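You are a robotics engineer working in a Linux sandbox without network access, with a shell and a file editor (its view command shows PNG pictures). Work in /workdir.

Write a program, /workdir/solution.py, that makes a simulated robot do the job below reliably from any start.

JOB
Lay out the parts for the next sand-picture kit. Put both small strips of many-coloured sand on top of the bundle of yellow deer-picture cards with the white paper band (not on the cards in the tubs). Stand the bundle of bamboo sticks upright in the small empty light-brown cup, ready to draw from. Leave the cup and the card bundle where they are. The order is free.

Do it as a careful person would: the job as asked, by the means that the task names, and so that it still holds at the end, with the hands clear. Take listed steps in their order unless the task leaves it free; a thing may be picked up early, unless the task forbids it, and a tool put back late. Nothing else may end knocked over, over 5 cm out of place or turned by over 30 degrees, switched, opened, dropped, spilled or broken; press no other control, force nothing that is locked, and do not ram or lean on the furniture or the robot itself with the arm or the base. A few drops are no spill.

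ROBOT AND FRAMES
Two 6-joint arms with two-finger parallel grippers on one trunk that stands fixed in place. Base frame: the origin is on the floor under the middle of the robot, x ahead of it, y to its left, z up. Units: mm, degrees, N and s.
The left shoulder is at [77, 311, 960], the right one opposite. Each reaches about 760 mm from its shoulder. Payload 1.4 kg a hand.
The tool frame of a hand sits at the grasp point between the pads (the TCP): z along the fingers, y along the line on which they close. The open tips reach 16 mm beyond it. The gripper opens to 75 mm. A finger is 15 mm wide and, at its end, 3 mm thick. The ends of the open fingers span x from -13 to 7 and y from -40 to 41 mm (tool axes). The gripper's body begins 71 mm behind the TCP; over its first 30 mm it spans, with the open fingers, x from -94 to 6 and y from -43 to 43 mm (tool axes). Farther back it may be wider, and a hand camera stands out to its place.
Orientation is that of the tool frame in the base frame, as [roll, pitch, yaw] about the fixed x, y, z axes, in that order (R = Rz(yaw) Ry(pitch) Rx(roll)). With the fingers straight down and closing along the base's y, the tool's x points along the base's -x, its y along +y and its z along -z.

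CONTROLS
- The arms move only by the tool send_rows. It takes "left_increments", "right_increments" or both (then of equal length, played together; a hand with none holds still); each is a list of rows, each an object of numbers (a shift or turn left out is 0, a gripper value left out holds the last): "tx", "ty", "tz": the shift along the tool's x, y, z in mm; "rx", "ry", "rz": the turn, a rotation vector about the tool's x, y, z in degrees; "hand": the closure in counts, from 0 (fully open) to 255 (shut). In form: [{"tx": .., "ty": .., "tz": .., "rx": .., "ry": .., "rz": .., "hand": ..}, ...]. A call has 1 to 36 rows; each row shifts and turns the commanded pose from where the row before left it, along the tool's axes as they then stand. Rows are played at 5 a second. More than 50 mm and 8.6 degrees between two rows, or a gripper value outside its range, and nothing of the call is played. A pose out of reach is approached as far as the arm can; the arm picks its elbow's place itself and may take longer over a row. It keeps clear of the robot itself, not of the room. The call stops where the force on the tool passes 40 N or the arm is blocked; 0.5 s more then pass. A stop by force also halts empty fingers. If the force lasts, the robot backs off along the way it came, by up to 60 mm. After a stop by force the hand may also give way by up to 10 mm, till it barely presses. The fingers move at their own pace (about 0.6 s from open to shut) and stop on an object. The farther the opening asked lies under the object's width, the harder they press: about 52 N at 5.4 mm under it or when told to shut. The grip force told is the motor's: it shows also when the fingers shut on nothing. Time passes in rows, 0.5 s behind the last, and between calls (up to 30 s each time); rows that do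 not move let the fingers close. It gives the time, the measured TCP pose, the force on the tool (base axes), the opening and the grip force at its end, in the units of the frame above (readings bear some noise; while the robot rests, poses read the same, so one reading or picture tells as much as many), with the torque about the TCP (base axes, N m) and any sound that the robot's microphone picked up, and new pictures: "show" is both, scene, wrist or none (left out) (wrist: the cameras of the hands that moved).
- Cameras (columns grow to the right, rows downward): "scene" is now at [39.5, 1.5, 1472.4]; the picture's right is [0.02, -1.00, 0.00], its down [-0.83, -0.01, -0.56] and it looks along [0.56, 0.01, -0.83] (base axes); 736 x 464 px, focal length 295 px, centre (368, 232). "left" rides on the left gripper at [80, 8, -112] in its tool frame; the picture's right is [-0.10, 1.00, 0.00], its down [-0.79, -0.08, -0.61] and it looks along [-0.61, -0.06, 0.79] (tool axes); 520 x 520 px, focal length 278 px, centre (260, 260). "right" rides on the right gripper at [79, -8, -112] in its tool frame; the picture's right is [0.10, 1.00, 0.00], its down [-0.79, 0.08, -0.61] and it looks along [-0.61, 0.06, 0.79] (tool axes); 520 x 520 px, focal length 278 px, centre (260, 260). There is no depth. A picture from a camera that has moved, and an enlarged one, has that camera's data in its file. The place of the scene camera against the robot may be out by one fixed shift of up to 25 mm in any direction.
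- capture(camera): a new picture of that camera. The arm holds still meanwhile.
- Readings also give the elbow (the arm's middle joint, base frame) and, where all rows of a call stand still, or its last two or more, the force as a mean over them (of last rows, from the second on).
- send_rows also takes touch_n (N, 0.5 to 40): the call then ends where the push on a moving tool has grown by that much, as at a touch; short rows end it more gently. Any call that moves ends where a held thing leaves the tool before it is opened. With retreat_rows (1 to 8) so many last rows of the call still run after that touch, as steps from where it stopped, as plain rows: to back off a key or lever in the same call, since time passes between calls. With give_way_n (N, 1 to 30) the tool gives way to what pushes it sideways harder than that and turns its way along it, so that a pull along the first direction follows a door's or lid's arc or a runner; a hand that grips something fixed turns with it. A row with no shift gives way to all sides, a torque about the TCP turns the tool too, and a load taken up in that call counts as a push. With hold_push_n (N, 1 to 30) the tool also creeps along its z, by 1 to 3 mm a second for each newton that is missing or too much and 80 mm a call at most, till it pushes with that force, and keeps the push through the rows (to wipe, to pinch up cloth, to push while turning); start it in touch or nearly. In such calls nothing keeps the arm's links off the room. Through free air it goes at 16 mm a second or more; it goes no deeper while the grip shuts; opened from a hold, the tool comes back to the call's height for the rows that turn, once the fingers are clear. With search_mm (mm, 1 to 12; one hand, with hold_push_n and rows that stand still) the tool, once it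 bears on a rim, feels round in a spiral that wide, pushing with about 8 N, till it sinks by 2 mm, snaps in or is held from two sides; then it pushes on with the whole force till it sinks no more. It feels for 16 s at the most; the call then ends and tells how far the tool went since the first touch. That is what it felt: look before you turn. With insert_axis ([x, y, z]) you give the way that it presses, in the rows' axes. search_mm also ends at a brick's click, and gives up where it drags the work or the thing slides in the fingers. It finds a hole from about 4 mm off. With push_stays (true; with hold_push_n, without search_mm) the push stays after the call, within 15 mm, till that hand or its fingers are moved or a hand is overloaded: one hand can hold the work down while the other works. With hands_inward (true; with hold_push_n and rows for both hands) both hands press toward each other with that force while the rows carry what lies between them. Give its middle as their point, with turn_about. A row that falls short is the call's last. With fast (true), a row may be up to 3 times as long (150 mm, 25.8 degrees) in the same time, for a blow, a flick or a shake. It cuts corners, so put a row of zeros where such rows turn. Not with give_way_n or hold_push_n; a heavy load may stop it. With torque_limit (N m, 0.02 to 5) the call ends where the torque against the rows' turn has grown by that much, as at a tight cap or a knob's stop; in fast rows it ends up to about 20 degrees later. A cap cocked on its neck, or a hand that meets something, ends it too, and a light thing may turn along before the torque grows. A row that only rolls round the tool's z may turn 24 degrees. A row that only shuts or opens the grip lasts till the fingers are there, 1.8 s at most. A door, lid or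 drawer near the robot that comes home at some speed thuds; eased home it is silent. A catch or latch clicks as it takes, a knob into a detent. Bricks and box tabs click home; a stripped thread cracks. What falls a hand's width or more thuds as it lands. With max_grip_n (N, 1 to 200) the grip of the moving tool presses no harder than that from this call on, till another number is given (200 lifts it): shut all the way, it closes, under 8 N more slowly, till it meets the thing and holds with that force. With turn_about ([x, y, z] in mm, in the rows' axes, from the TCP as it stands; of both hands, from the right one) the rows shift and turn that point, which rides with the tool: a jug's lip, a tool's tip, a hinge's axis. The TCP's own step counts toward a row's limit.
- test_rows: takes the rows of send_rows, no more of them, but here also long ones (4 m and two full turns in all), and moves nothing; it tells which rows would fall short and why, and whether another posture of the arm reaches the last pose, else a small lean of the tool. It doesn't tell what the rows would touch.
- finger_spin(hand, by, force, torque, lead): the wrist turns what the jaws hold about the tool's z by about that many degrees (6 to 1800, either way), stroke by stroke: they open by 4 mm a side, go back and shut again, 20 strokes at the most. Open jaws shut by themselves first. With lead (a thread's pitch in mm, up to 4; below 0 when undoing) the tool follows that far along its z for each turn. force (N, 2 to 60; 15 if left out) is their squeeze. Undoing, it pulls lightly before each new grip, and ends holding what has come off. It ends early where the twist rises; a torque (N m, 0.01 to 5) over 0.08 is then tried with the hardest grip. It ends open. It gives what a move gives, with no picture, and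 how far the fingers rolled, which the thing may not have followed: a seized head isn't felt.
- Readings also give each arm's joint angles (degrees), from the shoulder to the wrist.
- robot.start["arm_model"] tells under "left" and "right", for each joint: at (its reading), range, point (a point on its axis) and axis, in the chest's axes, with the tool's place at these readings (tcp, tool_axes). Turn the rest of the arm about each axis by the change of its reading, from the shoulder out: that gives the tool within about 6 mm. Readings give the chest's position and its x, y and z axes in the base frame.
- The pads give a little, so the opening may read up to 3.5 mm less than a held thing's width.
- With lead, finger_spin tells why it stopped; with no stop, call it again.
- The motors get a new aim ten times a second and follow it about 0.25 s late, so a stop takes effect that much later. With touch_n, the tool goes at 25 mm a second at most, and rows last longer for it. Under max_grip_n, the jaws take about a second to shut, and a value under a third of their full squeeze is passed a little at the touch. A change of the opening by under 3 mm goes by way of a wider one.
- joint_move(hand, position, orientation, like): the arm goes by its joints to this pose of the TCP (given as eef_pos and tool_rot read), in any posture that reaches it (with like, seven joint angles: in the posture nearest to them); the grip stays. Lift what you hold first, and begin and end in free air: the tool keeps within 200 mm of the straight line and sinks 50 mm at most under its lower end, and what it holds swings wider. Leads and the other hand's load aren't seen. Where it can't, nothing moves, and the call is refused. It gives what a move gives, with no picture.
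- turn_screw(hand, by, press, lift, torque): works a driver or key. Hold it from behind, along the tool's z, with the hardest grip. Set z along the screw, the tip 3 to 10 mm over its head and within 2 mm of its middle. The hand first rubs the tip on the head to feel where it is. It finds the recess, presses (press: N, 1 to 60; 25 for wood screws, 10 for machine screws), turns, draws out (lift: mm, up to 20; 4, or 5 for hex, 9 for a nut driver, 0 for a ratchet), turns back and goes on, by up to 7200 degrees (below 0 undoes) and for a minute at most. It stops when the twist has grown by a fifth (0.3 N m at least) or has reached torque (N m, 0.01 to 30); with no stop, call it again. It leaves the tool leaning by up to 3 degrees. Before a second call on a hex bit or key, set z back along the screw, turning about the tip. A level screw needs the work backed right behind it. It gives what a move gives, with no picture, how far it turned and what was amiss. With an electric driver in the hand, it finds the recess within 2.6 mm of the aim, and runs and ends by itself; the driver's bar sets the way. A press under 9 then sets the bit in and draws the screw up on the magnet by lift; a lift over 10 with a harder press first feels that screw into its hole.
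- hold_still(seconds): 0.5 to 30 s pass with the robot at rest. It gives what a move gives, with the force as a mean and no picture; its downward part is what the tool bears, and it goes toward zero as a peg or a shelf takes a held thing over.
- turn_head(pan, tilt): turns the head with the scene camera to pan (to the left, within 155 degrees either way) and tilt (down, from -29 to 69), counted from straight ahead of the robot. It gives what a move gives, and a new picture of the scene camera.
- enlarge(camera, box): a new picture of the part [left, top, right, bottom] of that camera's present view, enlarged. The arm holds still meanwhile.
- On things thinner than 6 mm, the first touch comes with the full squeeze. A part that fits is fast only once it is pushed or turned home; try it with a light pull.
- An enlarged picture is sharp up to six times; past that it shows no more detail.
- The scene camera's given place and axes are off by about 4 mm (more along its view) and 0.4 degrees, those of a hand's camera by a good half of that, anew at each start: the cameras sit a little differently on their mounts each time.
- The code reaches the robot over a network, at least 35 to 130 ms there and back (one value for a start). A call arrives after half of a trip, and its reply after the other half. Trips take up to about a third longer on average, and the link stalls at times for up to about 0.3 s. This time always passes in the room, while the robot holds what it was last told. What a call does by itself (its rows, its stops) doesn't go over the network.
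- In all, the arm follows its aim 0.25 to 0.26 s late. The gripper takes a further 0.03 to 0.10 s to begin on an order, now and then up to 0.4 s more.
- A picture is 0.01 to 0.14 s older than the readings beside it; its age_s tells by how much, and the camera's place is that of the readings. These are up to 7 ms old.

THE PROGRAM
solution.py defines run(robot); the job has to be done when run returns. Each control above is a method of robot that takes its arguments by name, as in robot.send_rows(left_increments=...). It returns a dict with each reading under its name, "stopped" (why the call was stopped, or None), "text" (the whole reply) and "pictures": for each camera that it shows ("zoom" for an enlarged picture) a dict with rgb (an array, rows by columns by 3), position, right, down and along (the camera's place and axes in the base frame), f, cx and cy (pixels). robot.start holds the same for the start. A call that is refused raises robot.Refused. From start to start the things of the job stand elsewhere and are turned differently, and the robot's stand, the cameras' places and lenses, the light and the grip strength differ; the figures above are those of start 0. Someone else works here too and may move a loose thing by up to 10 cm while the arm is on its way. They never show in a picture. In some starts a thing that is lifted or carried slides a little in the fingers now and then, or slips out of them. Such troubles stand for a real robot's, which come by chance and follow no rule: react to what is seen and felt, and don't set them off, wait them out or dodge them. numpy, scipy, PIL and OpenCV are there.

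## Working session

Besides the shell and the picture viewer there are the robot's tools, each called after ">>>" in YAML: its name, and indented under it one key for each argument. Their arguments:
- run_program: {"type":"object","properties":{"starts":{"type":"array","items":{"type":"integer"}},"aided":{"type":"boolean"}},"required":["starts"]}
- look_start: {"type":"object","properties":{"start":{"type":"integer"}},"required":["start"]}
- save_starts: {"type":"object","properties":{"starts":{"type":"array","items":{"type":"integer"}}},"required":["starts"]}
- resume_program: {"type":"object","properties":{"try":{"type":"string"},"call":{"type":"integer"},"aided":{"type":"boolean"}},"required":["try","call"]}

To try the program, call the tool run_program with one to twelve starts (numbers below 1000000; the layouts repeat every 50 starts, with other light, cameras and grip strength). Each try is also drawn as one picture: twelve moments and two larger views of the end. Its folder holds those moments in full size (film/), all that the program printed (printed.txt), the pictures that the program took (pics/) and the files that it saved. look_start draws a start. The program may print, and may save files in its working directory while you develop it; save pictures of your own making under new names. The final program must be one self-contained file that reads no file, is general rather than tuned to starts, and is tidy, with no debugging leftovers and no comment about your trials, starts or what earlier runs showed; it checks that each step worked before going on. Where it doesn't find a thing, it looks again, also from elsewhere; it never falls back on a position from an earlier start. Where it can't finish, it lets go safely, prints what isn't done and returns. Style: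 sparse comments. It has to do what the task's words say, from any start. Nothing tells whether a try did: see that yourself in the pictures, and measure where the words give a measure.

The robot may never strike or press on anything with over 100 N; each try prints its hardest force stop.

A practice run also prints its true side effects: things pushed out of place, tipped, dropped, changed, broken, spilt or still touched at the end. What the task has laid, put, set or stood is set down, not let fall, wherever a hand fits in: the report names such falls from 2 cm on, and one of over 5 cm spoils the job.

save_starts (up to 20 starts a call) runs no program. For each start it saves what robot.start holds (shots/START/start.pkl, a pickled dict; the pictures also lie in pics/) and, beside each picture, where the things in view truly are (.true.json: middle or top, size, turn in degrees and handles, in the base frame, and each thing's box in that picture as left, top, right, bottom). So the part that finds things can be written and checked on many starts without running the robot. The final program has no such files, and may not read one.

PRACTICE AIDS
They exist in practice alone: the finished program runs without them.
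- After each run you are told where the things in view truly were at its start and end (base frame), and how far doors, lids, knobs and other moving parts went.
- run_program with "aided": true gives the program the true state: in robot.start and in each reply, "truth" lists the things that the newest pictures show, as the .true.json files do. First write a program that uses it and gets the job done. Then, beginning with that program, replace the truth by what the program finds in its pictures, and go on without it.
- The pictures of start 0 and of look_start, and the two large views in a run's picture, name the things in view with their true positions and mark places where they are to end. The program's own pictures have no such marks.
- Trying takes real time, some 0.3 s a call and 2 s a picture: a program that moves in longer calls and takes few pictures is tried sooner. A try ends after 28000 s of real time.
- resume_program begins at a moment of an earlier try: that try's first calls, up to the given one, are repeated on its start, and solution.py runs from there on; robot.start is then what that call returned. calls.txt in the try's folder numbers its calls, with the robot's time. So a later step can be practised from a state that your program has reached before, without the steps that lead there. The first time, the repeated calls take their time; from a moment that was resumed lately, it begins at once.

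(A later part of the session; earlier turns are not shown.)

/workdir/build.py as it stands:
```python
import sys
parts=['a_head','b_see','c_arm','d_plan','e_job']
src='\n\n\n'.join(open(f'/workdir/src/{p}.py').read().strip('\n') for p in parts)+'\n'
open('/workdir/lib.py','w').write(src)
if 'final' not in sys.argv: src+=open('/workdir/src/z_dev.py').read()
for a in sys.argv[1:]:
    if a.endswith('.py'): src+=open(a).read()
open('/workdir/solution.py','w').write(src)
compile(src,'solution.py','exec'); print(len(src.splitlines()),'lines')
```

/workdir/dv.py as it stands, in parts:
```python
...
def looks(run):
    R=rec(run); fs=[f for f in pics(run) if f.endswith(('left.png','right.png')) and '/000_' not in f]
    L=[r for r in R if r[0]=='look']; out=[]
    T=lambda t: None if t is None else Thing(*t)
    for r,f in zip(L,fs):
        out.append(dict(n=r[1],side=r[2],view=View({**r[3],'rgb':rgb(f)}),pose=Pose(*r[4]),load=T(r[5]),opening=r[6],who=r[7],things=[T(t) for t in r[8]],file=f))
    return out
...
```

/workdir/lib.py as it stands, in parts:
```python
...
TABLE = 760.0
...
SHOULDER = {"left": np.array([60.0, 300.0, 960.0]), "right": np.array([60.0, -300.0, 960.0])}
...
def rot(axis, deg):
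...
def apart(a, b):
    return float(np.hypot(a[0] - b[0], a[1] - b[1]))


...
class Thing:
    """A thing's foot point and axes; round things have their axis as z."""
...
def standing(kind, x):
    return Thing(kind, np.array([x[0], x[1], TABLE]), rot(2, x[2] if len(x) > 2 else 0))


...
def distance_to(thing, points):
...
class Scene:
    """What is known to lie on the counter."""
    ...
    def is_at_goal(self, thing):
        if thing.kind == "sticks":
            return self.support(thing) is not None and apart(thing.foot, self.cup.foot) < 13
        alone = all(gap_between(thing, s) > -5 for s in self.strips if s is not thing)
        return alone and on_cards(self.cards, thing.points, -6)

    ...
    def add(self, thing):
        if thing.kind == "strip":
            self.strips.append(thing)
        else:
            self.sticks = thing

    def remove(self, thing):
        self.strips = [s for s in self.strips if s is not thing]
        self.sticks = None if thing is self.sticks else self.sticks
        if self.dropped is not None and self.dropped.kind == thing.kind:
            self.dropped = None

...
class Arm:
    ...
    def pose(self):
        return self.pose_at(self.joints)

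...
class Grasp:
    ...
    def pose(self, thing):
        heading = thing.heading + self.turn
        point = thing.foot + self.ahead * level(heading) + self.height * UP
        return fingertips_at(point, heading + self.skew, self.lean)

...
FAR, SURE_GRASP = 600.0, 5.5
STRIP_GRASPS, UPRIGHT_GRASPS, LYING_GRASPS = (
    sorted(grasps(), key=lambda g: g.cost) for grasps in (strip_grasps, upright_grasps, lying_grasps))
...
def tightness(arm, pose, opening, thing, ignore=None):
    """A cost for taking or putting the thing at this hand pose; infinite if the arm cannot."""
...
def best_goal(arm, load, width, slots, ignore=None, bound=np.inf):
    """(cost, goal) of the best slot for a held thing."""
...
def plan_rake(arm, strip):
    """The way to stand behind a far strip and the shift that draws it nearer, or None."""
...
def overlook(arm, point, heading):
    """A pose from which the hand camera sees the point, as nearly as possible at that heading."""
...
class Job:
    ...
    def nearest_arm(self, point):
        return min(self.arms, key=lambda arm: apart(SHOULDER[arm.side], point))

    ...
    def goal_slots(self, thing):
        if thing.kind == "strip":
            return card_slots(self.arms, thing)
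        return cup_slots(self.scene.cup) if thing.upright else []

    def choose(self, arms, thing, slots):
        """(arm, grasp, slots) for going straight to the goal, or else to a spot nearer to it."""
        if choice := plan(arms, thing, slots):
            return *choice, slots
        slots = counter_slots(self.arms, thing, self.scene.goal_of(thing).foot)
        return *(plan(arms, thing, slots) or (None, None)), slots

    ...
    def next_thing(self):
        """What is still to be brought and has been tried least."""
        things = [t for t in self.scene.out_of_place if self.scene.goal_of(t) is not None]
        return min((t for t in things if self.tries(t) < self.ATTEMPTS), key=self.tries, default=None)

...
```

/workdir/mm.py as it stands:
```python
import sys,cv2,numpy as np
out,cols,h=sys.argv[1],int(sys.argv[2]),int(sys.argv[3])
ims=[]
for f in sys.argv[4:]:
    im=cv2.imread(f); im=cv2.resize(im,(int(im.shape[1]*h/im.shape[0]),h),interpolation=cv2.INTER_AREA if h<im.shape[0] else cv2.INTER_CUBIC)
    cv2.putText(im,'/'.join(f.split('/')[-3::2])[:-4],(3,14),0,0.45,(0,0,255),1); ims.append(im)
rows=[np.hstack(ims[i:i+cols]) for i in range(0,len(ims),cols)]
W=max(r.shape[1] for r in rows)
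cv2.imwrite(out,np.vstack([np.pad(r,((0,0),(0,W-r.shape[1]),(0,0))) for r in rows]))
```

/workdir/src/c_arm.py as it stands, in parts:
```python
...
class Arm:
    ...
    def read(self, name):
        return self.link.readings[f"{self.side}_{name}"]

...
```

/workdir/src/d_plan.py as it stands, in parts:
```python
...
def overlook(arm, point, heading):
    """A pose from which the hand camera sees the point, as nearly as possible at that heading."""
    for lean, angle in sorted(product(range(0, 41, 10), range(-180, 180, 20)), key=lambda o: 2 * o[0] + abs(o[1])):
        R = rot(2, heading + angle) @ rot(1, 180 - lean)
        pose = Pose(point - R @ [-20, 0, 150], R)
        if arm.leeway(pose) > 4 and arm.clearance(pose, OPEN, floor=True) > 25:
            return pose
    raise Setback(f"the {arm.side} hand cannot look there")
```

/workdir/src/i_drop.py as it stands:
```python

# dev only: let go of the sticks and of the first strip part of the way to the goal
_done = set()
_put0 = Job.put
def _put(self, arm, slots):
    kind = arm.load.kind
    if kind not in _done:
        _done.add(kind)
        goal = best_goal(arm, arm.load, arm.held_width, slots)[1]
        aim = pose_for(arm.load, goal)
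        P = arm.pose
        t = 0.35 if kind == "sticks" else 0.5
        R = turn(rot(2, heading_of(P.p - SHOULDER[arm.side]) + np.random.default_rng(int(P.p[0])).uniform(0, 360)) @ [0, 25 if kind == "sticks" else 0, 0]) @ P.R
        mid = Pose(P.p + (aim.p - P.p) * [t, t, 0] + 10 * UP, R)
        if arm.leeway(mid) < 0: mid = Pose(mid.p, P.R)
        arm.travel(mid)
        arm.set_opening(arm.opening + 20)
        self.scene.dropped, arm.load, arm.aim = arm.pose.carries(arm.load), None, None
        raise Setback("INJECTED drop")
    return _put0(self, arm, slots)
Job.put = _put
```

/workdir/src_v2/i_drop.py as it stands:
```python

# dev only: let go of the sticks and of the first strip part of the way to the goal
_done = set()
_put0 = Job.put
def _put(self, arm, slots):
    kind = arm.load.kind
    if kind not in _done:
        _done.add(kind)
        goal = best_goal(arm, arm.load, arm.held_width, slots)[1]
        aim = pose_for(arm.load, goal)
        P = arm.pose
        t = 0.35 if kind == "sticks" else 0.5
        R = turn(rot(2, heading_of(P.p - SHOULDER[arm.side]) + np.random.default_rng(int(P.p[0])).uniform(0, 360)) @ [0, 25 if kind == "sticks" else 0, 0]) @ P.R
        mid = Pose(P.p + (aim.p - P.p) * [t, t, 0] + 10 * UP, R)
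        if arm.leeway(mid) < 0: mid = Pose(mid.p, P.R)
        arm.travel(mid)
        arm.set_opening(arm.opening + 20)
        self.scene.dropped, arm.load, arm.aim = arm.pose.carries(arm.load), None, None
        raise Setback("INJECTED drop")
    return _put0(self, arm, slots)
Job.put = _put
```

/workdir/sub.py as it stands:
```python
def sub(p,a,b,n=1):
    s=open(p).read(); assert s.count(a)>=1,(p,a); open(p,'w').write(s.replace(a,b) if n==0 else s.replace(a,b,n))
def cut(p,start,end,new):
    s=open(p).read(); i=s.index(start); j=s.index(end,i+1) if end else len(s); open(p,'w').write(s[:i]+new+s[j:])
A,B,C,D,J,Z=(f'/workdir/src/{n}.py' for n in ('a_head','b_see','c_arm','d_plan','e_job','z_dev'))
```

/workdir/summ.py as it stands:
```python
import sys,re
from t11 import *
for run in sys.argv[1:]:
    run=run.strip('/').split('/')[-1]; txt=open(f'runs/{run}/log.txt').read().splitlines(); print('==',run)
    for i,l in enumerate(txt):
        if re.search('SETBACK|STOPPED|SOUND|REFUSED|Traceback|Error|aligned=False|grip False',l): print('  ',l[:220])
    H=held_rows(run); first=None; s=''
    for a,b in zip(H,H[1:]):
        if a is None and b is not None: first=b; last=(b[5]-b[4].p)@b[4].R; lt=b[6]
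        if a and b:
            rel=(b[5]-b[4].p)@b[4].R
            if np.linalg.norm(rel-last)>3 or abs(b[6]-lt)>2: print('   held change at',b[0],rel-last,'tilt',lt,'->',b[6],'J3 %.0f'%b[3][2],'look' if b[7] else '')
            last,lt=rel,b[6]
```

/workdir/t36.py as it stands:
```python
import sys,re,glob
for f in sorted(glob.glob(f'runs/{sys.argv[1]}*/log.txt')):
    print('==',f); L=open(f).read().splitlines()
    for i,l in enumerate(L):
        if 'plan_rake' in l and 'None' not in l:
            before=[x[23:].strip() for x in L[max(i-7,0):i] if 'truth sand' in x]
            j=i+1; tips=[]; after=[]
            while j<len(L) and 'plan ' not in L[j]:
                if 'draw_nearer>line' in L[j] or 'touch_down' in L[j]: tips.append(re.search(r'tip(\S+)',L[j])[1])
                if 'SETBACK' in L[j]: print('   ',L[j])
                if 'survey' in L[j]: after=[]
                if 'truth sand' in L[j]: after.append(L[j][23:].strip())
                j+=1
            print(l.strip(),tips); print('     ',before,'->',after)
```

>>> run_program:
  starts: [172,126,127,128,129,157,164,167,170,173,154,156]

```text
start 172: the program ran to its end; ended at 198 s after 124 calls; force stops 0; side effects: none; picture: runs/032_start172/film.png
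truly, at the start (base frame, mm): sand strip middle [622.0, 98.0, 763.0], turned 120.0 degrees; card bundle middle [381.0, -60.0, 770.0], turned -96.0 degrees; sand strip middle [654.0, 6.0, 763.0], turned -89.0 degrees; stick bundle middle [357.0, -450.0, 792.0], turned 94.0 degrees; stick cup top [389.0, -203.0, 764.0], turned 164.0 degrees; stick cup middle [389.0, -203.0, 784.0], turned 164.0 degrees; green mat middle [548.0, 436.0, 761.0]; small usb plug middle [396.0, 727.0, 763.0], turned -30.0 degrees
truly, at the end (base frame, mm): sand strip middle [384.0, -38.0, 783.0], turned 174.0 degrees; card bundle middle [381.0, -60.0, 770.0], turned -96.0 degrees; sand strip middle [378.0, -77.0, 783.0], turned 174.0 degrees; stick bundle middle [389.0, -203.0, 796.0], turned 144.0 degrees; stick cup top [389.0, -203.0, 764.0], turned 164.0 degrees

start 126: the program ran to its end; ended at 140 s after 91 calls; force stops 0; side effects: none; picture: runs/032_start126/film.png
truly, at the start (base frame, mm): sand strip middle [454.0, 239.0, 763.0], turned 29.0 degrees; card bundle middle [379.0, 33.0, 770.0], turned -62.0 degrees; sand strip middle [607.0, 155.0, 763.0], turned 83.0 degrees; stick bundle middle [539.0, -250.0, 792.0], turned 145.0 degrees; stick cup top [624.0, -140.0, 764.0], turned 21.0 degrees; green mat middle [362.0, 413.0, 761.0]; stick cup middle [624.0, -140.0, 784.0], turned 21.0 degrees
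truly, at the end (base frame, mm): sand strip middle [361.0, 63.0, 783.0], turned 29.0 degrees; card bundle middle [379.0, 33.0, 770.0], turned -62.0 degrees; sand strip middle [376.0, 28.0, 783.0], turned 28.0 degrees; stick bundle middle [628.0, -140.0, 796.0], turned 159.0 degrees; stick cup top [624.0, -140.0, 764.0], turned 21.0 degrees; green mat middle [362.0, 413.0, 761.0]
truly, parts that move: top stock drawer slides from 0 (shut) to 475 (open) mm: 0 at the start, 0 to 0 on the way, 0 at the end; second stock drawer slides from 0 (shut) to 475 (open) mm: 0 at the start, 0 to 0 on the way, 0 at the end

start 127: the program ran to its end; ended at 148 s after 90 calls; force stops 0; side effects: none; picture: runs/032_start127/film.png
truly, at the start (base frame, mm): sand strip middle [437.0, 290.0, 763.0], turned -90.0 degrees; card bundle middle [331.0, 176.0, 770.0], turned 112.0 degrees; sand strip middle [569.0, 100.0, 763.0], turned -5.0 degrees; stick bundle middle [409.0, -238.0, 792.0], turned 21.0 degrees; stick cup top [456.0, -87.0, 764.0], turned 92.0 degrees; stick cup middle [456.0, -87.0, 784.0], turned 92.0 degrees; top stock drawer middle [540.0, -70.0, 614.0], slid to 0.0 (shut 0.0, open 475.0)
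truly, at the end (base frame, mm): sand strip middle [320.0, 203.0, 783.0], turned 22.0 degrees; card bundle middle [331.0, 176.0, 770.0], turned 112.0 degrees; sand strip middle [335.0, 164.0, 783.0], turned 21.0 degrees; stick bundle middle [455.0, -86.0, 796.0], turned 37.0 degrees; stick cup top [456.0, -87.0, 764.0], turned 92.0 degrees
truly, parts that move: top stock drawer slides from 0 (shut) to 475 (open) mm: 0 at the start, 0 to 0 on the way, 0 at the end; second stock drawer slides from 0 (shut) to 475 (open) mm: 0 at the start, 0 to 0 on the way, 0 at the end

start 128: the program ran to its end; ended at 145 s after 94 calls; force stops 0; side effects: none; picture: runs/032_start128/film.png
truly, at the start (base frame, mm): sand strip middle [510.0, 238.0, 763.0], turned 26.0 degrees; card bundle middle [253.0, 77.0, 770.0], turned 128.0 degrees; sand strip middle [517.0, 124.0, 763.0], turned -114.0 degrees; stick bundle middle [420.0, -223.0, 792.0], turned 3.0 degrees; stick cup top [352.0, -69.0, 764.0], turned -49.0 degrees; stick cup middle [352.0, -69.0, 784.0], turned -49.0 degrees; small usb plug middle [396.0, 727.0, 763.0], turned -30.0 degrees; green mat middle [548.0, 436.0, 761.0]
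truly, at the end (base frame, mm): sand strip middle [261.0, 64.0, 783.0], turned 39.0 degrees; card bundle middle [253.0, 77.0, 770.0], turned 129.0 degrees; sand strip middle [235.0, 103.0, 783.0], turned -141.0 degrees; stick bundle middle [350.0, -71.0, 796.0], turned 15.0 degrees; stick cup top [352.0, -69.0, 764.0], turned -49.0 degrees

start 129: the program ran to its end; ended at 147 s after 97 calls; force stops 0; side effects: none; picture: runs/032_start129/film.png
truly, at the start (base frame, mm): sand strip middle [521.0, 171.0, 763.0], turned 12.0 degrees; card bundle middle [288.0, 54.0, 770.0], turned 85.0 degrees; sand strip middle [585.0, 103.0, 763.0], turned 59.0 degrees; stick bundle middle [448.0, -153.0, 792.0], turned -79.0 degrees; stick cup top [481.0, -19.0, 764.0], turned 100.0 degrees; stick cup middle [481.0, -19.0, 784.0], turned 100.0 degrees; top stock drawer middle [490.0, -120.0, 614.0], slid to 0.0 (shut 0.0, open 475.0); green mat middle [598.0, 486.0, 761.0]; small usb plug middle [446.0, 777.0, 763.0], turned -30.0 degrees
truly, at the end (base frame, mm): sand strip middle [289.0, 83.0, 783.0], turned -5.0 degrees; card bundle middle [288.0, 54.0, 770.0], turned 85.0 degrees; sand strip middle [288.0, 41.0, 783.0], turned -5.0 degrees; stick bundle middle [479.0, -21.0, 796.0], turned -64.0 degrees; stick cup top [481.0, -19.0, 764.0], turned 100.0 degrees
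truly, parts that move: top stock drawer slides from 0 (shut) to 475 (open) mm: 0 at the start, 0 to 0 on the way, 0 at the end; second stock drawer slides from 0 (shut) to 475 (open) mm: 0 at the start, 0 to 0 on the way, 0 at the end

start 157: the program ran to its end; ended at 173 s after 103 calls; force stops 0; side effects: none; picture: runs/032_start157/film.png
truly, at the start (base frame, mm): sand strip middle [669.0, 97.0, 763.0], turned 150.0 degrees; card bundle middle [410.0, 42.0, 770.0], turned 159.0 degrees; sand strip middle [519.0, -7.0, 763.0], turned -1.0 degrees; stick bundle middle [441.0, -228.0, 792.0], turned 65.0 degrees; stick cup top [499.0, -122.0, 764.0], turned 19.0 degrees; stick cup middle [499.0, -122.0, 784.0], turned 19.0 degrees; top stock drawer middle [490.0, -170.0, 614.0], slid to 0.0 (shut 0.0, open 475.0)
truly, at the end (base frame, mm): sand strip middle [421.0, 41.0, 783.0], turned 69.0 degrees; card bundle middle [410.0, 42.0, 770.0], turned 159.0 degrees; sand strip middle [383.0, 54.0, 783.0], turned 69.0 degrees; stick bundle middle [499.0, -118.0, 796.0], turned 62.0 degrees; stick cup top [499.0, -122.0, 764.0], turned 19.0 degrees
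truly, parts that move: top stock drawer slides from 0 (shut) to 475 (open) mm: 0 at the start, 0 to 0 on the way, 0 at the end; second stock drawer slides from 0 (shut) to 475 (open) mm: 0 at the start, 0 to 0 on the way, 0 at the end

start 164: the program ran to its end; ended at 191 s after 118 calls; force stops 0; side effects: none; picture: runs/032_start164/film.png
truly, at the start (base frame, mm): sand strip middle [641.0, 153.0, 763.0], turned 154.0 degrees; card bundle middle [389.0, -31.0, 770.0], turned -116.0 degrees; sand strip middle [647.0, 61.0, 763.0], turned -74.0 degrees; stick bundle middle [423.0, -409.0, 792.0], turned 71.0 degrees; stick cup top [459.0, -266.0, 764.0], turned 160.0 degrees; stick cup middle [459.0, -266.0, 784.0], turned 160.0 degrees; green mat middle [598.0, 436.0, 761.0]; top stock drawer middle [490.0, -170.0, 614.0], slid to 0.0 (shut 0.0, open 475.0); small usb plug middle [446.0, 727.0, 763.0], turned -30.0 degrees
truly, at the end (base frame, mm): sand strip middle [380.0, -41.0, 783.0], turned 153.0 degrees; card bundle middle [389.0, -31.0, 770.0], turned -116.0 degrees; sand strip middle [401.0, -5.0, 783.0], turned -26.0 degrees; stick bundle middle [457.0, -264.0, 796.0], turned 101.0 degrees; stick cup top [459.0, -266.0, 764.0], turned 160.0 degrees
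truly, parts that move: top stock drawer slides from 0 (shut) to 475 (open) mm: 0 at the start, 0 to 0 on the way, 0 at the end; second stock drawer slides from 0 (shut) to 475 (open) mm: 0 at the start, 0 to 0 on the way, 0 at the end

start 167: the program ran to its end; ended at 145 s after 95 calls; force stops 0; side effects: none; picture: runs/032_start167/film.png
truly, at the start (base frame, mm): sand strip middle [625.0, 285.0, 763.0], turned 75.0 degrees; card bundle middle [399.0, 257.0, 770.0], turned 174.0 degrees; sand strip middle [674.0, 2.0, 763.0], turned -35.0 degrees; stick bundle middle [451.0, -321.0, 792.0], turned 30.0 degrees; stick cup top [509.0, -111.0, 764.0], turned -170.0 degrees; stick cup middle [509.0, -111.0, 784.0], turned -170.0 degrees
truly, at the end (base frame, mm): sand strip middle [417.0, 256.0, 783.0], turned 85.0 degrees; card bundle middle [399.0, 257.0, 770.0], turned 174.0 degrees; sand strip middle [371.0, 260.0, 783.0], turned -81.0 degrees; stick bundle middle [508.0, -113.0, 796.0], turned 60.0 degrees; stick cup top [509.0, -111.0, 764.0], turned -170.0 degrees
truly, parts that move: top stock drawer slides from 0 (shut) to 475 (open) mm: 0 at the start, 0 to 0 on the way, 0 at the end; second stock drawer slides from 0 (shut) to 475 (open) mm: 0 at the start, 0 to 0 on the way, 0 at the end

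start 170: the program ran to its end; ended at 147 s after 93 calls; force stops 0; side effects: none; picture: runs/032_start170/film.png
truly, at the start (base frame, mm): sand strip middle [684.0, 34.0, 763.0], turned 149.0 degrees; card bundle middle [344.0, -80.0, 770.0], turned 104.0 degrees; sand strip middle [515.0, -178.0, 763.0], turned -23.0 degrees; stick bundle middle [482.0, -323.0, 792.0], turned 148.0 degrees; stick cup top [443.0, -246.0, 764.0], turned 67.0 degrees; stick cup middle [443.0, -246.0, 784.0], turned 67.0 degrees; green mat middle [598.0, 436.0, 761.0]; small usb plug middle [446.0, 727.0, 763.0], turned -30.0 degrees; top stock drawer middle [490.0, -170.0, 614.0], slid to 0.0 (shut 0.0, open 475.0)
truly, at the end (base frame, mm): sand strip middle [339.0, -55.0, 783.0], turned 44.0 degrees; card bundle middle [344.0, -80.0, 770.0], turned 104.0 degrees; sand strip middle [353.0, -106.0, 783.0], turned 14.0 degrees; stick bundle middle [444.0, -245.0, 796.0], turned 163.0 degrees; stick cup top [443.0, -246.0, 764.0], turned 67.0 degrees
truly, parts that move: top stock drawer slides from 0 (shut) to 475 (open) mm: 0 at the start, 0 to 0 on the way, 0 at the end; second stock drawer slides from 0 (shut) to 475 (open) mm: 0 at the start, 0 to 0 on the way, 0 at the end

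start 173: the program ran to its end; ended at 146 s after 100 calls; force stops 0; side effects: none; picture: runs/032_start173/film.png
truly, at the start (base frame, mm): sand strip middle [667.0, 157.0, 763.0], turned 73.0 degrees; card bundle middle [452.0, 43.0, 770.0], turned -28.0 degrees; sand strip middle [581.0, 75.0, 763.0], turned 39.0 degrees; stick bundle middle [489.0, -174.0, 792.0], turned -138.0 degrees; stick cup top [384.0, -203.0, 764.0], turned -60.0 degrees; stick cup middle [384.0, -203.0, 784.0], turned -60.0 degrees; small usb plug middle [446.0, 677.0, 763.0], turned -30.0 degrees; green mat middle [598.0, 386.0, 761.0]
truly, at the end (base frame, mm): sand strip middle [430.0, 54.0, 783.0], turned 61.0 degrees; card bundle middle [452.0, 43.0, 770.0], turned -28.0 degrees; sand strip middle [465.0, 34.0, 783.0], turned 62.0 degrees; stick bundle middle [383.0, -203.0, 796.0], turned -140.0 degrees; stick cup top [384.0, -203.0, 764.0], turned -60.0 degrees
truly, parts that move: top stock drawer slides from 0 (shut) to 475 (open) mm: 0 at the start, 0 to 0 on the way, 0 at the end; second stock drawer slides from 0 (shut) to 475 (open) mm: 0 at the start, 0 to 0 on the way, 0 at the end

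start 154: the program ran to its end; ended at 150 s after 98 calls; force stops 0; side effects: none; picture: runs/032_start154/film.png
truly, at the start (base frame, mm): sand strip middle [506.0, 349.0, 763.0], turned 132.0 degrees; card bundle middle [313.0, 40.0, 770.0], turned -132.0 degrees; sand strip middle [628.0, -29.0, 763.0], turned 118.0 degrees; stick bundle middle [458.0, -287.0, 792.0], turned 160.0 degrees; stick cup top [378.0, -144.0, 764.0], turned 97.0 degrees; stick cup middle [378.0, -144.0, 784.0], turned 97.0 degrees; green mat middle [548.0, 536.0, 761.0]
truly, at the end (base frame, mm): sand strip middle [302.0, 33.0, 783.0], turned 138.0 degrees; card bundle middle [313.0, 40.0, 770.0], turned -132.0 degrees; sand strip middle [329.0, 61.0, 783.0], turned 138.0 degrees; stick bundle middle [377.0, -144.0, 796.0], turned -170.0 degrees; stick cup top [378.0, -144.0, 764.0], turned 97.0 degrees

start 156: the program ran to its end; ended at 150 s after 97 calls; force stops 0; side effects: none; picture: runs/032_start156/film.png
truly, at the start (base frame, mm): sand strip middle [534.0, 130.0, 763.0], turned 41.0 degrees; card bundle middle [374.0, 63.0, 770.0], turned -100.0 degrees; sand strip middle [634.0, 51.0, 763.0], turned 21.0 degrees; stick bundle middle [362.0, -209.0, 792.0], turned 149.0 degrees; stick cup top [362.0, -112.0, 764.0], turned 108.0 degrees; stick cup middle [362.0, -112.0, 784.0], turned 108.0 degrees; green mat middle [548.0, 436.0, 761.0]; small usb plug middle [396.0, 727.0, 763.0], turned -30.0 degrees
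truly, at the end (base frame, mm): sand strip middle [377.0, 90.0, 783.0], turned -10.0 degrees; card bundle middle [374.0, 63.0, 770.0], turned -100.0 degrees; sand strip middle [368.0, 42.0, 783.0], turned -10.0 degrees; stick bundle middle [363.0, -112.0, 796.0], turned 164.0 degrees; stick cup top [362.0, -112.0, 764.0], turned 108.0 degrees
```

```bash
cd /workdir && cat > t37.py <<'E'
import json,sys
from lib import *
np.set_printoptions(precision=0,suppress=True,linewidth=220)
rows=[]
for i in range(30):
    t=json.load(open(f'shots/{i}/pics/000_scene.true.json'))
    t=t if isinstance(t,list) else t.get('things',t)
    g=lambda n:[o['centre'][:2] for o in t if o['name']==n and 'centre' in o]
    r=g('card bundle')[:1]+g('stick cup')[:1]+g('stick bundle')[:1]+g('sand strip')
    if len(r)==5: rows.append(np.ravel(r))
rows=np.array(rows,float)
if sys.argv[1]=='0': print(len(rows)); print(rows.min(0)); print(rows.max(0))
class FA(Arm):
    def __init__(s,side,scene,rng):
        s.side,s.scene,s.failed,s.aligned=side,scene,[],True
        s.offsets=np.r_[rng.normal(0,[.5,.6,.6,1.8,1.2,1.5]),scene.base+rng.normal(0,[6,6,2])]
rng=np.random.default_rng(int(sys.argv[1]))
mean,cov=rows.mean(0),np.cov(rows.T)*1.35**2
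n=0
while n<int(sys.argv[2]):
    x=rng.multivariate_normal(mean,cov).reshape(5,2)
    r=[min(apart(p,s) for s in SHOULDER.values()) for p in x]
    if max(r)>700 or x[:,0].min()<215 or x[0,0]<235 or x[:,0].max()>700: continue
    sc=Scene(); sc.base=np.r_[rng.uniform(-20,20,2),0]; x+=sc.base[:2]
    T=[standing(k,[*p,rng.uniform(0,360)*(k in('cards','strip'))]) for k,p in zip(('cards','cup','sticks','strip','strip'),x)]
    if min(distance_to(a,b.points).min() for a in T for b in T if a is not b)<30: continue
    n+=1
    sc.cards,sc.cup,sc.sticks,*sc.strips=T; sc.places=[t.foot for t in T]
    job=Job.__new__(Job); job.scene=sc; job.arms=[FA(s,sc,rng) for s in SHOULDER]; job.attempts=[]
    notes=[]; start=[(t.kind,(t.foot-sc.base)[:2].round().tolist(),round(t.heading)) for t in T]
    for k in range(16):
        sc.strips.sort(key=lambda s:apart(s.foot,sc.cards.foot))
        th=job.next_thing()
        if th is None: break
        job.attempts.append(th.foot.copy())
        arm,grasp,slots=job.choose(job.arms,th,job.goal_slots(th))
        arm=arm or job.nearest_arm(th.foot)
        try: overlook(arm,th.middle,0)
        except Setback: notes.append('nolook'); continue
        far=apart(SHOULDER[arm.side],th.foot)>FAR
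        if th.kind=='strip' and (grasp is None or far and grasp.cost>SURE_GRASP) and (rk:=plan_rake(arm,th)):
            th.foot=th.foot+0.88*rk[1]; notes.append('rake'); continue
        if grasp is None: notes.append('NONE:'+th.kind); continue
        load=grasp.load(th); sc.remove(th)
        c,goal=best_goal(arm,load,grasp.width,slots)
        if goal is None: notes.append('NOGOAL'); sc.add(th); continue
        sc.add(goal)
        if not sc.is_at_goal(goal): notes.append('via:'+th.kind)
        if grasp.cost>5.5 or c>8: notes.append('%s g%.0f(l%d,a%d,s%d) p%.0f'%(th.kind,grasp.cost,grasp.lean,grasp.ahead,grasp.skew,c))
    left=[t.kind for t in sc.out_of_place]
    print(n,'FAIL' if left else 'ok',left,notes,start if left or len(notes)>1 else '',flush=True)
E
(OMP_NUM_THREADS=1 timeout 560 python3 t37.py 0 70 > v/mc0.txt 2>&1 & OMP_NUM_THREADS=1 timeout 560 python3 t37.py 1 70 > v/mc1.txt 2>&1; wait); cat v/mc0.txt v/mc1.txt | grep -v "ok \[\] \[\] $" | cut -c1-330; wc -l v/mc?.txt
```

```text
30
[ 161. -103.  250. -284.  215. -489.  223.   34.  320. -178.]
[452. 431. 624. 206. 539.  35. 684. 544. 674. 424.]
35 ok [] ['strip g6(l40,a-19,s0) p1'] 
36 ok [] ['rake'] 
40 ok [] ['rake'] 
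47 ok [] ['rake', 'rake'] [('cards', [299.0, 337.0], 64), ('cup', [496.0, -139.0], 0), ('sticks', [538.0, -192.0], 0), ('strip', [516.0, 227.0], -143), ('strip', [599.0, -119.0], -113)]
48 ok [] ['rake'] 
51 ok [] ['strip g7(l48,a-19,s0) p1'] 
52 ok [] ['rake', 'rake'] [('cards', [471.0, -65.0], 37), ('cup', [506.0, -243.0], 0), ('sticks', [392.0, -296.0], 0), ('strip', [696.0, 88.0], 51), ('strip', [610.0, -134.0], -26)]
54 ok [] ['rake'] 
57 ok [] ['strip g11(l48,a-5,s7) p3', 'rake'] [('cards', [551.0, 46.0], -147), ('cup', [591.0, -264.0], 0), ('sticks', [400.0, -405.0], 0), ('strip', [692.0, 30.0], 44), ('strip', [642.0, -121.0], 146)]
15 ok [] ['rake'] 
32 ok [] ['rake'] 
53 ok [] ['rake'] 
  73 v/mc0.txt
  70 v/mc1.txt
 143 total
```

```bash
cd /workdir && python3 - <<'E'
s=open('t37.py').read()
s=s.replace("x=rng.multivariate_normal(mean,cov).reshape(5,2)","x=rng.uniform([190,-120,220,-300,195,-500,205,-200,205,-200],[470,450,640,230,560,60,690,560,690,560]).reshape(5,2)")
s=s.replace("if max(r)>700 or x[:,0].min()<215 or x[0,0]<235 or x[:,0].max()>700: continue","if max(r)>700: continue")
s=s.replace("if sys.argv[1]=='0': print(len(rows)); print(rows.min(0)); print(rows.max(0))","if sys.argv[1]=='0': print(rows[np.argsort(rows[:,::2].min(1))[:8]])")
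open('t38.py','w').write(s)
E
(OMP_NUM_THREADS=1 timeout 570 python3 t38.py 0 70 > v/mc0.txt 2>&1 & OMP_NUM_THREADS=1 timeout 570 python3 t38.py 1 70 > v/mc1.txt 2>&1; wait); cat v/mc0.txt v/mc1.txt | grep -vE "ok \[\] \[('rake')?\] $" | cut -c1-330; wc -l v/mc?.txt
```

```text
[[ 161.  431.  260.  206.  469.  -26.  223.  544.  320.  424.]
 [ 201.  279.  442.  162.  363.   35.  291.  474.  343.  374.]
 [ 274.   69.  327. -148.  215. -228.  338.  190.  462.  111.]
 [ 243.  124.  250.  -89.  446. -185.  465.  104.  471.  -16.]
 [ 253.   77.  352.  -69.  420. -223.  510.  238.  517.  124.]
 [ 255.  133.  348. -118.  394. -224.  332.  190.  482.   79.]
 [ 270.   93.  364. -147.  447. -206.  475.  118.  566.  -70.]
 [ 277.   24.  339. -121.  366. -277.  460.  211.  469.  -50.]]
7 FAIL ['strip'] ['nolook', 'nolook', 'nolook', 'nolook', 'nolook', 'nolook'] [('cards', [253.0, 87.0], -7), ('cup', [395.0, -13.0], 0), ('sticks', [236.0, -272.0], 0), ('strip', [205.0, 366.0], -7), ('strip', [618.0, -94.0], -9)]
23 ok [] ['rake', 'strip g9(l36,a13,s30) p0'] [('cards', [329.0, 19.0], 126), ('cup', [567.0, -70.0], 0), ('sticks', [504.0, -351.0], 0), ('strip', [662.0, -115.0], -72), ('strip', [578.0, -185.0], 143)]
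25 ok [] ['strip g4(l36,a0,s-10) p8'] 
28 ok [] ['rake', 'rake'] [('cards', [356.0, 312.0], 166), ('cup', [445.0, 57.0], 0), ('sticks', [454.0, -385.0], 0), ('strip', [654.0, 49.0], 86), ('strip', [488.0, -122.0], -9)]
32 ok [] ['via:strip'] 
33 ok [] ['strip g6(l46,a-13,s0) p2'] 
2 ok [] ['strip g1(l-9,a0,s0) p9', 'strip g7(l-23,a0,s-20) p3'] [('cards', [201.0, 181.0], 53), ('cup', [413.0, -267.0], 0), ('sticks', [429.0, -23.0], 0), ('strip', [493.0, -2.0], -77), ('strip', [612.0, 187.0], 69)]
6 ok [] ['strip g0(l0,a0,s0) p10', 'strip g7(l-17,a0,s30) p6'] [('cards', [197.0, 135.0], -143), ('cup', [376.0, -47.0], 0), ('sticks', [242.0, -375.0], 0), ('strip', [478.0, 95.0], 90), ('strip', [589.0, 260.0], 27)]
7 ok [] ['strip g8(l46,a0,s-20) p1'] 
11 ok [] ['via:sticks'] 
16 ok [] ['via:sticks'] 
25 ok [] ['strip g0(l0,a0,s0) p11'] 
31 FAIL ['strip'] ['strip g1(l-9,a0,s0) p12', 'nolook', 'nolook', 'nolook', 'nolook', 'nolook', 'nolook'] [('cards', [190.0, 1.0], -45), ('cup', [342.0, -7.0], 0), ('sticks', [337.0, -132.0], 0), ('strip', [314.0, 156.0], -162), ('strip', [206.0, 322.0], 67)]
35 ok [] ['via:strip'] 
  62 v/mc0.txt
  48 v/mc1.txt
 110 total
```

```bash
cd /workdir && pgrep -af t38; wc -l solution.py lib.py; tail -3 solution.py; cat > t39.py <<'E'
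from lib import *
class FA(Arm):
    def __init__(s,side,scene):
        s.side,s.scene,s.offsets,s.failed=side,scene,np.zeros(9),[]
sc=Scene(); arms=[FA(s,sc) for s in SHOULDER]
print('cell: look L/R, then which hands can grasp a strip turned 0/45/90/135')
for x in (195,205,215,230,245,260):
    out=[]
    for y in range(0,561,70):
        p=np.array([x,y,TABLE]); s=''
        for a in arms:
            try: overlook(a,p,0); s+=a.side[0].upper()
            except Setback: s+='.'
        s+=' '
        for h in (0,45,90,135):
            t=Thing('strip',p,rot(2,h))
            ok=[any(tightness(a,g.pose(t),g.opening,t)<np.inf for g in STRIP_GRASPS[::3]) for a in arms]
            s+='-lrb'[ok[0]+2*ok[1]]
        out.append(s)
    print(x,' | '.join(out),flush=True)
E
timeout 500 python3 t39.py
```

```text
  1611 solution.py
  1527 lib.py
  3138 total
        log(traceback.format_exc()); print("EXC", traceback.format_exc()[-400:])
    finally:
        pickle.dump(_REC, open("rec.pkl", "wb"))
cell: look L/R, then which hands can grasp a strip turned 0/45/90/135
195 LR b-b- | LR b-b- | LR b-b- | LR l-l- | .R l-lr | .. l-l- | L. l-l- | L. llll | L. llll
205 LR bbbb | LR bbbb | LR bbbb | LR bblb | .R lllb | .. llll | L. llll | L. llll | L. llll
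215 LR bbbb | LR bbbb | LR bbbb | LR bblb | LR lllb | L. lllb | L. llll | L. llll | L. llll
230 LR bbbb | LR bbbb | LR bbbb | LR bbbb | LR lbbb | LR llbl | L. llll | L. llll | L. llll
245 LR bbbb | LR bbbb | LR bbbb | LR bbbb | LR bbbb | LR bbbl | L. llll | L. llll | L. llll
260 LR bbbb | LR bbbb | LR bbbb | LR bbbb | LR bbbb | LR bbbl | L. llll | L. llll | L. llll
```

```bash
cd /workdir && python3 - <<'E'
from sub import *
sub(D,'''    for lean, angle in sorted(product(range(0, 41, 10), range(-180, 180, 20)), key=lambda o: 2 * o[0] + abs(o[1])):
''','''    ways = product(range(-20, 41, 10), range(-180, 180, 20))
    for lean, angle in sorted(ways, key=lambda way: max(2 * way[0], -30 * way[0]) + abs(way[1])):
''')
E
python3 build.py; sed -i 's/for x in (195,205,215,230,245,260)/for x in (185,195,205)/; s/for h in (0,45,90,135)/for h in ()/' t39.py; python3 t39.py; python3 t36.py 032; python3 summ.py runs/032_* 2>&1 | head -40
```

```text
1612 lines
cell: look L/R, then which hands can grasp a strip turned 0/45/90/135
185 LR  | LR  | LR  | LR  | LR  | LR  | L.  | L.  | L. 
195 LR  | LR  | LR  | LR  | LR  | L.  | L.  | L.  | L. 
205 LR  | LR  | LR  | LR  | LR  | L.  | L.  | L.  | L. 
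== runs/032_start126/log.txt
== runs/032_start127/log.txt
== runs/032_start128/log.txt
== runs/032_start129/log.txt
== runs/032_start154/log.txt
== runs/032_start156/log.txt
== runs/032_start157/log.txt
== runs/032_start164/log.txt
plan_rake ((90, -15, 32, -90), array([-69.9,  -3.8,  -0. ])) 0.0s ['6.2', '2.5', '1.2', '3.7', '4.0', '3.9', '4.2', '3.8']
      [] -> []
== runs/032_start167/log.txt
== runs/032_start170/log.txt
== runs/032_start172/log.txt
plan_rake ((90, -15, 44, -90), array([-68.4,  14.8,  -0. ])) 0.1s ['10.3', '7.4', '7.5', '3.1', '0.4', '0.7', '2.3', '3.3', '4.9', '5.0', '5.3']
      [] -> []
== runs/032_start173/log.txt
== 032_start126
== 032_start127
== 032_start128
== 032_start129
== 032_start154
== 032_start156
== 032_start157
== 032_start164
== 032_start167
== 032_start170
== 032_start172
== 032_start173
```

```bash
cd /workdir && python3 build.py src/i_drop.py
```

```text
1633 lines
```

>>> run_program:
  starts: [153,158,159,160,161]
  aided: true

```text
start 153: the program ran to its end; ended at 264 s after 145 calls; force stops 0; side effects: none; picture: runs/033_start153/film.png
truly, at the start (base frame, mm): sand strip middle [489.0, 190.0, 763.0], turned -90.0 degrees; card bundle middle [419.0, 42.0, 770.0], turned 78.0 degrees; sand strip middle [598.0, 109.0, 763.0], turned 13.0 degrees; stick bundle middle [445.0, -250.0, 792.0], turned 174.0 degrees; stick cup top [485.0, -140.0, 764.0], turned -175.0 degrees; stick cup middle [485.0, -140.0, 784.0], turned -175.0 degrees; small usb plug middle [496.0, 727.0, 763.0], turned -30.0 degrees; top stock drawer middle [540.0, -170.0, 614.0], slid to 0.0 (shut 0.0, open 475.0)
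truly, at the end (base frame, mm): sand strip middle [423.0, 64.0, 783.0], turned -12.0 degrees; card bundle middle [419.0, 42.0, 770.0], turned 78.0 degrees; sand strip middle [414.0, 21.0, 783.0], turned -12.0 degrees; stick bundle middle [472.0, -188.0, 794.0], turned 171.0 degrees; stick cup top [485.0, -139.0, 764.0], turned -175.0 degrees
truly, parts that move: top stock drawer slides from 0 (shut) to 475 (open) mm: 0 at the start, 0 to 0 on the way, 0 at the end; second stock drawer slides from 0 (shut) to 475 (open) mm: 0 at the start, 0 to 0 on the way, 0 at the end
Trying again: INJECTED drop.
Trying again: INJECTED drop.
Trying again: the right hand cannot take the stick bundle.
Trying again: the right hand cannot take the stick bundle.
Trying again: the right hand cannot take the stick bundle.
Trying again: the right hand cannot take the stick bundle.
Trying again: the right hand cannot take the stick bundle.
Not done: a stick bundle is not in its place.

start 158: the program ran to its end; ended at 239 s after 138 calls; force stops 0; side effects: none; picture: runs/033_start158/film.png
truly, at the start (base frame, mm): sand strip middle [567.0, 135.0, 763.0], turned -54.0 degrees; card bundle middle [333.0, 93.0, 770.0], turned -113.0 degrees; sand strip middle [481.0, -93.0, 763.0], turned -143.0 degrees; stick bundle middle [331.0, -376.0, 792.0], turned 167.0 degrees; stick cup top [307.0, -156.0, 764.0], turned 11.0 degrees; stick cup middle [307.0, -156.0, 784.0], turned 11.0 degrees; green mat middle [548.0, 436.0, 761.0]; small usb plug middle [396.0, 727.0, 763.0], turned -30.0 degrees
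truly, at the end (base frame, mm): sand strip middle [322.0, 83.0, 783.0], turned -24.0 degrees; card bundle middle [333.0, 93.0, 770.0], turned -113.0 degrees; sand strip middle [343.0, 119.0, 783.0], turned 156.0 degrees; stick bundle middle [306.0, -156.0, 796.0], turned -162.0 degrees; stick cup top [307.0, -156.0, 764.0], turned 11.0 degrees
Trying again: INJECTED drop.
Trying again: INJECTED drop.

start 159: the program ran to its end; ended at 336 s after 194 calls; force stops 0; side effects: none; picture: runs/033_start159/film.png
truly, at the start (base frame, mm): sand strip middle [460.0, 211.0, 763.0], turned 177.0 degrees; card bundle middle [277.0, 24.0, 770.0], turned -88.0 degrees; sand strip middle [469.0, -50.0, 763.0], turned 47.0 degrees; stick bundle middle [366.0, -277.0, 792.0], turned -92.0 degrees; stick cup top [339.0, -121.0, 764.0], turned -96.0 degrees; stick cup middle [339.0, -121.0, 784.0], turned -96.0 degrees; green mat middle [548.0, 436.0, 761.0]; small usb plug middle [396.0, 727.0, 763.0], turned -30.0 degrees
truly, at the end (base frame, mm): sand strip middle [272.0, 45.0, 783.0], turned -178.0 degrees; card bundle middle [277.0, 24.0, 770.0], turned -88.0 degrees; sand strip middle [273.0, 3.0, 783.0], turned 2.0 degrees; stick bundle middle [335.0, -122.0, 796.0], turned 126.0 degrees; stick cup top [339.0, -121.0, 764.0], turned -96.0 degrees; marker pen middle [333.0, -650.0, 769.0], turned -78.0 degrees
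Trying again: INJECTED drop.
Trying again: INJECTED drop.
Trying again: the stick bundle slipped out of the fingers.

start 160: the program ran to its end; ended at 244 s after 136 calls; force stops 0; side effects: none; picture: runs/033_start160/film.png
truly, at the start (base frame, mm): sand strip middle [525.0, 253.0, 763.0], turned -102.0 degrees; card bundle middle [392.0, 94.0, 770.0], turned 140.0 degrees; sand strip middle [620.0, -49.0, 763.0], turned 10.0 degrees; stick bundle middle [334.0, -199.0, 792.0], turned -171.0 degrees; stick cup top [346.0, -93.0, 764.0], turned -109.0 degrees; stick cup middle [346.0, -93.0, 784.0], turned -109.0 degrees; green mat middle [548.0, 436.0, 761.0]; small usb plug middle [396.0, 727.0, 763.0], turned -30.0 degrees
truly, at the end (base frame, mm): sand strip middle [326.0, 185.0, 783.0], turned 47.0 degrees; card bundle middle [341.0, 172.0, 770.0], turned 137.0 degrees; sand strip middle [355.0, 156.0, 783.0], turned 47.0 degrees; stick bundle middle [347.0, -92.0, 796.0], turned 175.0 degrees; stick cup top [346.0, -93.0, 764.0], turned -109.0 degrees
Trying again: INJECTED drop.
Trying again: INJECTED drop.

start 161: the program ran to its end; ended at 297 s after 170 calls; force stops 0; side effects: none; picture: runs/033_start161/film.png
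truly, at the start (base frame, mm): sand strip middle [431.0, 290.0, 763.0], turned -90.0 degrees; card bundle middle [376.0, 141.0, 770.0], turned 65.0 degrees; sand strip middle [461.0, 140.0, 763.0], turned -90.0 degrees; stick bundle middle [385.0, -267.0, 792.0], turned -51.0 degrees; stick cup top [476.0, -9.0, 764.0], turned -96.0 degrees; stick cup middle [476.0, -9.0, 784.0], turned -96.0 degrees
truly, at the end (base frame, mm): sand strip middle [387.0, 165.0, 783.0], turned -25.0 degrees; card bundle middle [376.0, 141.0, 770.0], turned 65.0 degrees; sand strip middle [373.0, 133.0, 783.0], turned 151.0 degrees; stick bundle middle [475.0, -8.0, 796.0], turned 115.0 degrees; stick cup top [476.0, -9.0, 764.0], turned -96.0 degrees
truly, parts that move: top stock drawer slides from 0 (shut) to 475 (open) mm: 0 at the start, 0 to 0 on the way, 0 at the end; second stock drawer slides from 0 (shut) to 475 (open) mm: 0 at the start, 0 to 0 on the way, 0 at the end; third stock drawer slides from 0 (shut) to 475 (open) mm: 0 at the start, 0 to 0 on the way, 0 at the end
Trying again: INJECTED drop.
Trying again: INJECTED drop.
```

```bash
cd /workdir && grep -E "find_sticks|find_cup|truth stick b|plan |SETBACK" runs/033_start153/log.txt | cut -c1-170 | tail -22; python3 - <<'E'
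from dv import *
L=looks('033_start153'); import os
os.system('python3 mm.py v/m.png 2 520 '+' '.join(l['file'] for l in L[-2:]))
E
```

```text
     find_cup cup [ 503.4 -142.9  760. ] h0 z[  0.   0. 100.] sc0.98 seen1.03 0.5s
     find_sticks sticks [ 471.7 -209.8  773. ] h21 z[93.6 35.1  3.5] sc0.82 seen1.07 0.5s
     plan 0 slots None 0.0s
     plan 255 slots None 0.3s
      truth stick bundle [472.0, -188.0, 794.0] 171.0 35
     find_sticks sticks [ 481.9 -209.3  773. ] h51 z[63.1 77.5  3.5] sc0.84 seen1.05 0.1s
     plan 0 slots None 0.0s
     plan 255 slots None 0.3s
  !! SETBACK in bring the right hand cannot take the stick bundle
      truth stick bundle [472.0, -188.0, 794.0] 171.0 35
     find_cup cup [ 503.4 -143.   760. ] h0 z[  0.   0. 100.] sc0.98 seen1.03 0.4s
     find_sticks sticks [ 471.5 -209.9  773. ] h21 z[93.6 35.1  3.5] sc0.81 seen1.06 0.4s
     plan 0 slots None 0.0s
     plan 255 slots None 0.2s
      truth stick bundle [472.0, -188.0, 794.0] 171.0 35
     find_sticks sticks [ 481.8 -209.9  773. ] h51 z[63.1 77.5  3.5] sc0.84 seen1.05 0.1s
     plan 0 slots None 0.0s
     plan 255 slots None 0.2s
  !! SETBACK in bring the right hand cannot take the stick bundle
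      truth stick bundle [472.0, -188.0, 794.0] 171.0 35
     find_cup cup [ 503.3 -142.9  760. ] h0 z[  0.   0. 100.] sc0.98 seen1.03 0.6s
     find_sticks sticks [ 471.5 -209.9  773. ] h21 z[93.6 35.   3.5] sc0.81 seen1.06 0.5s
```

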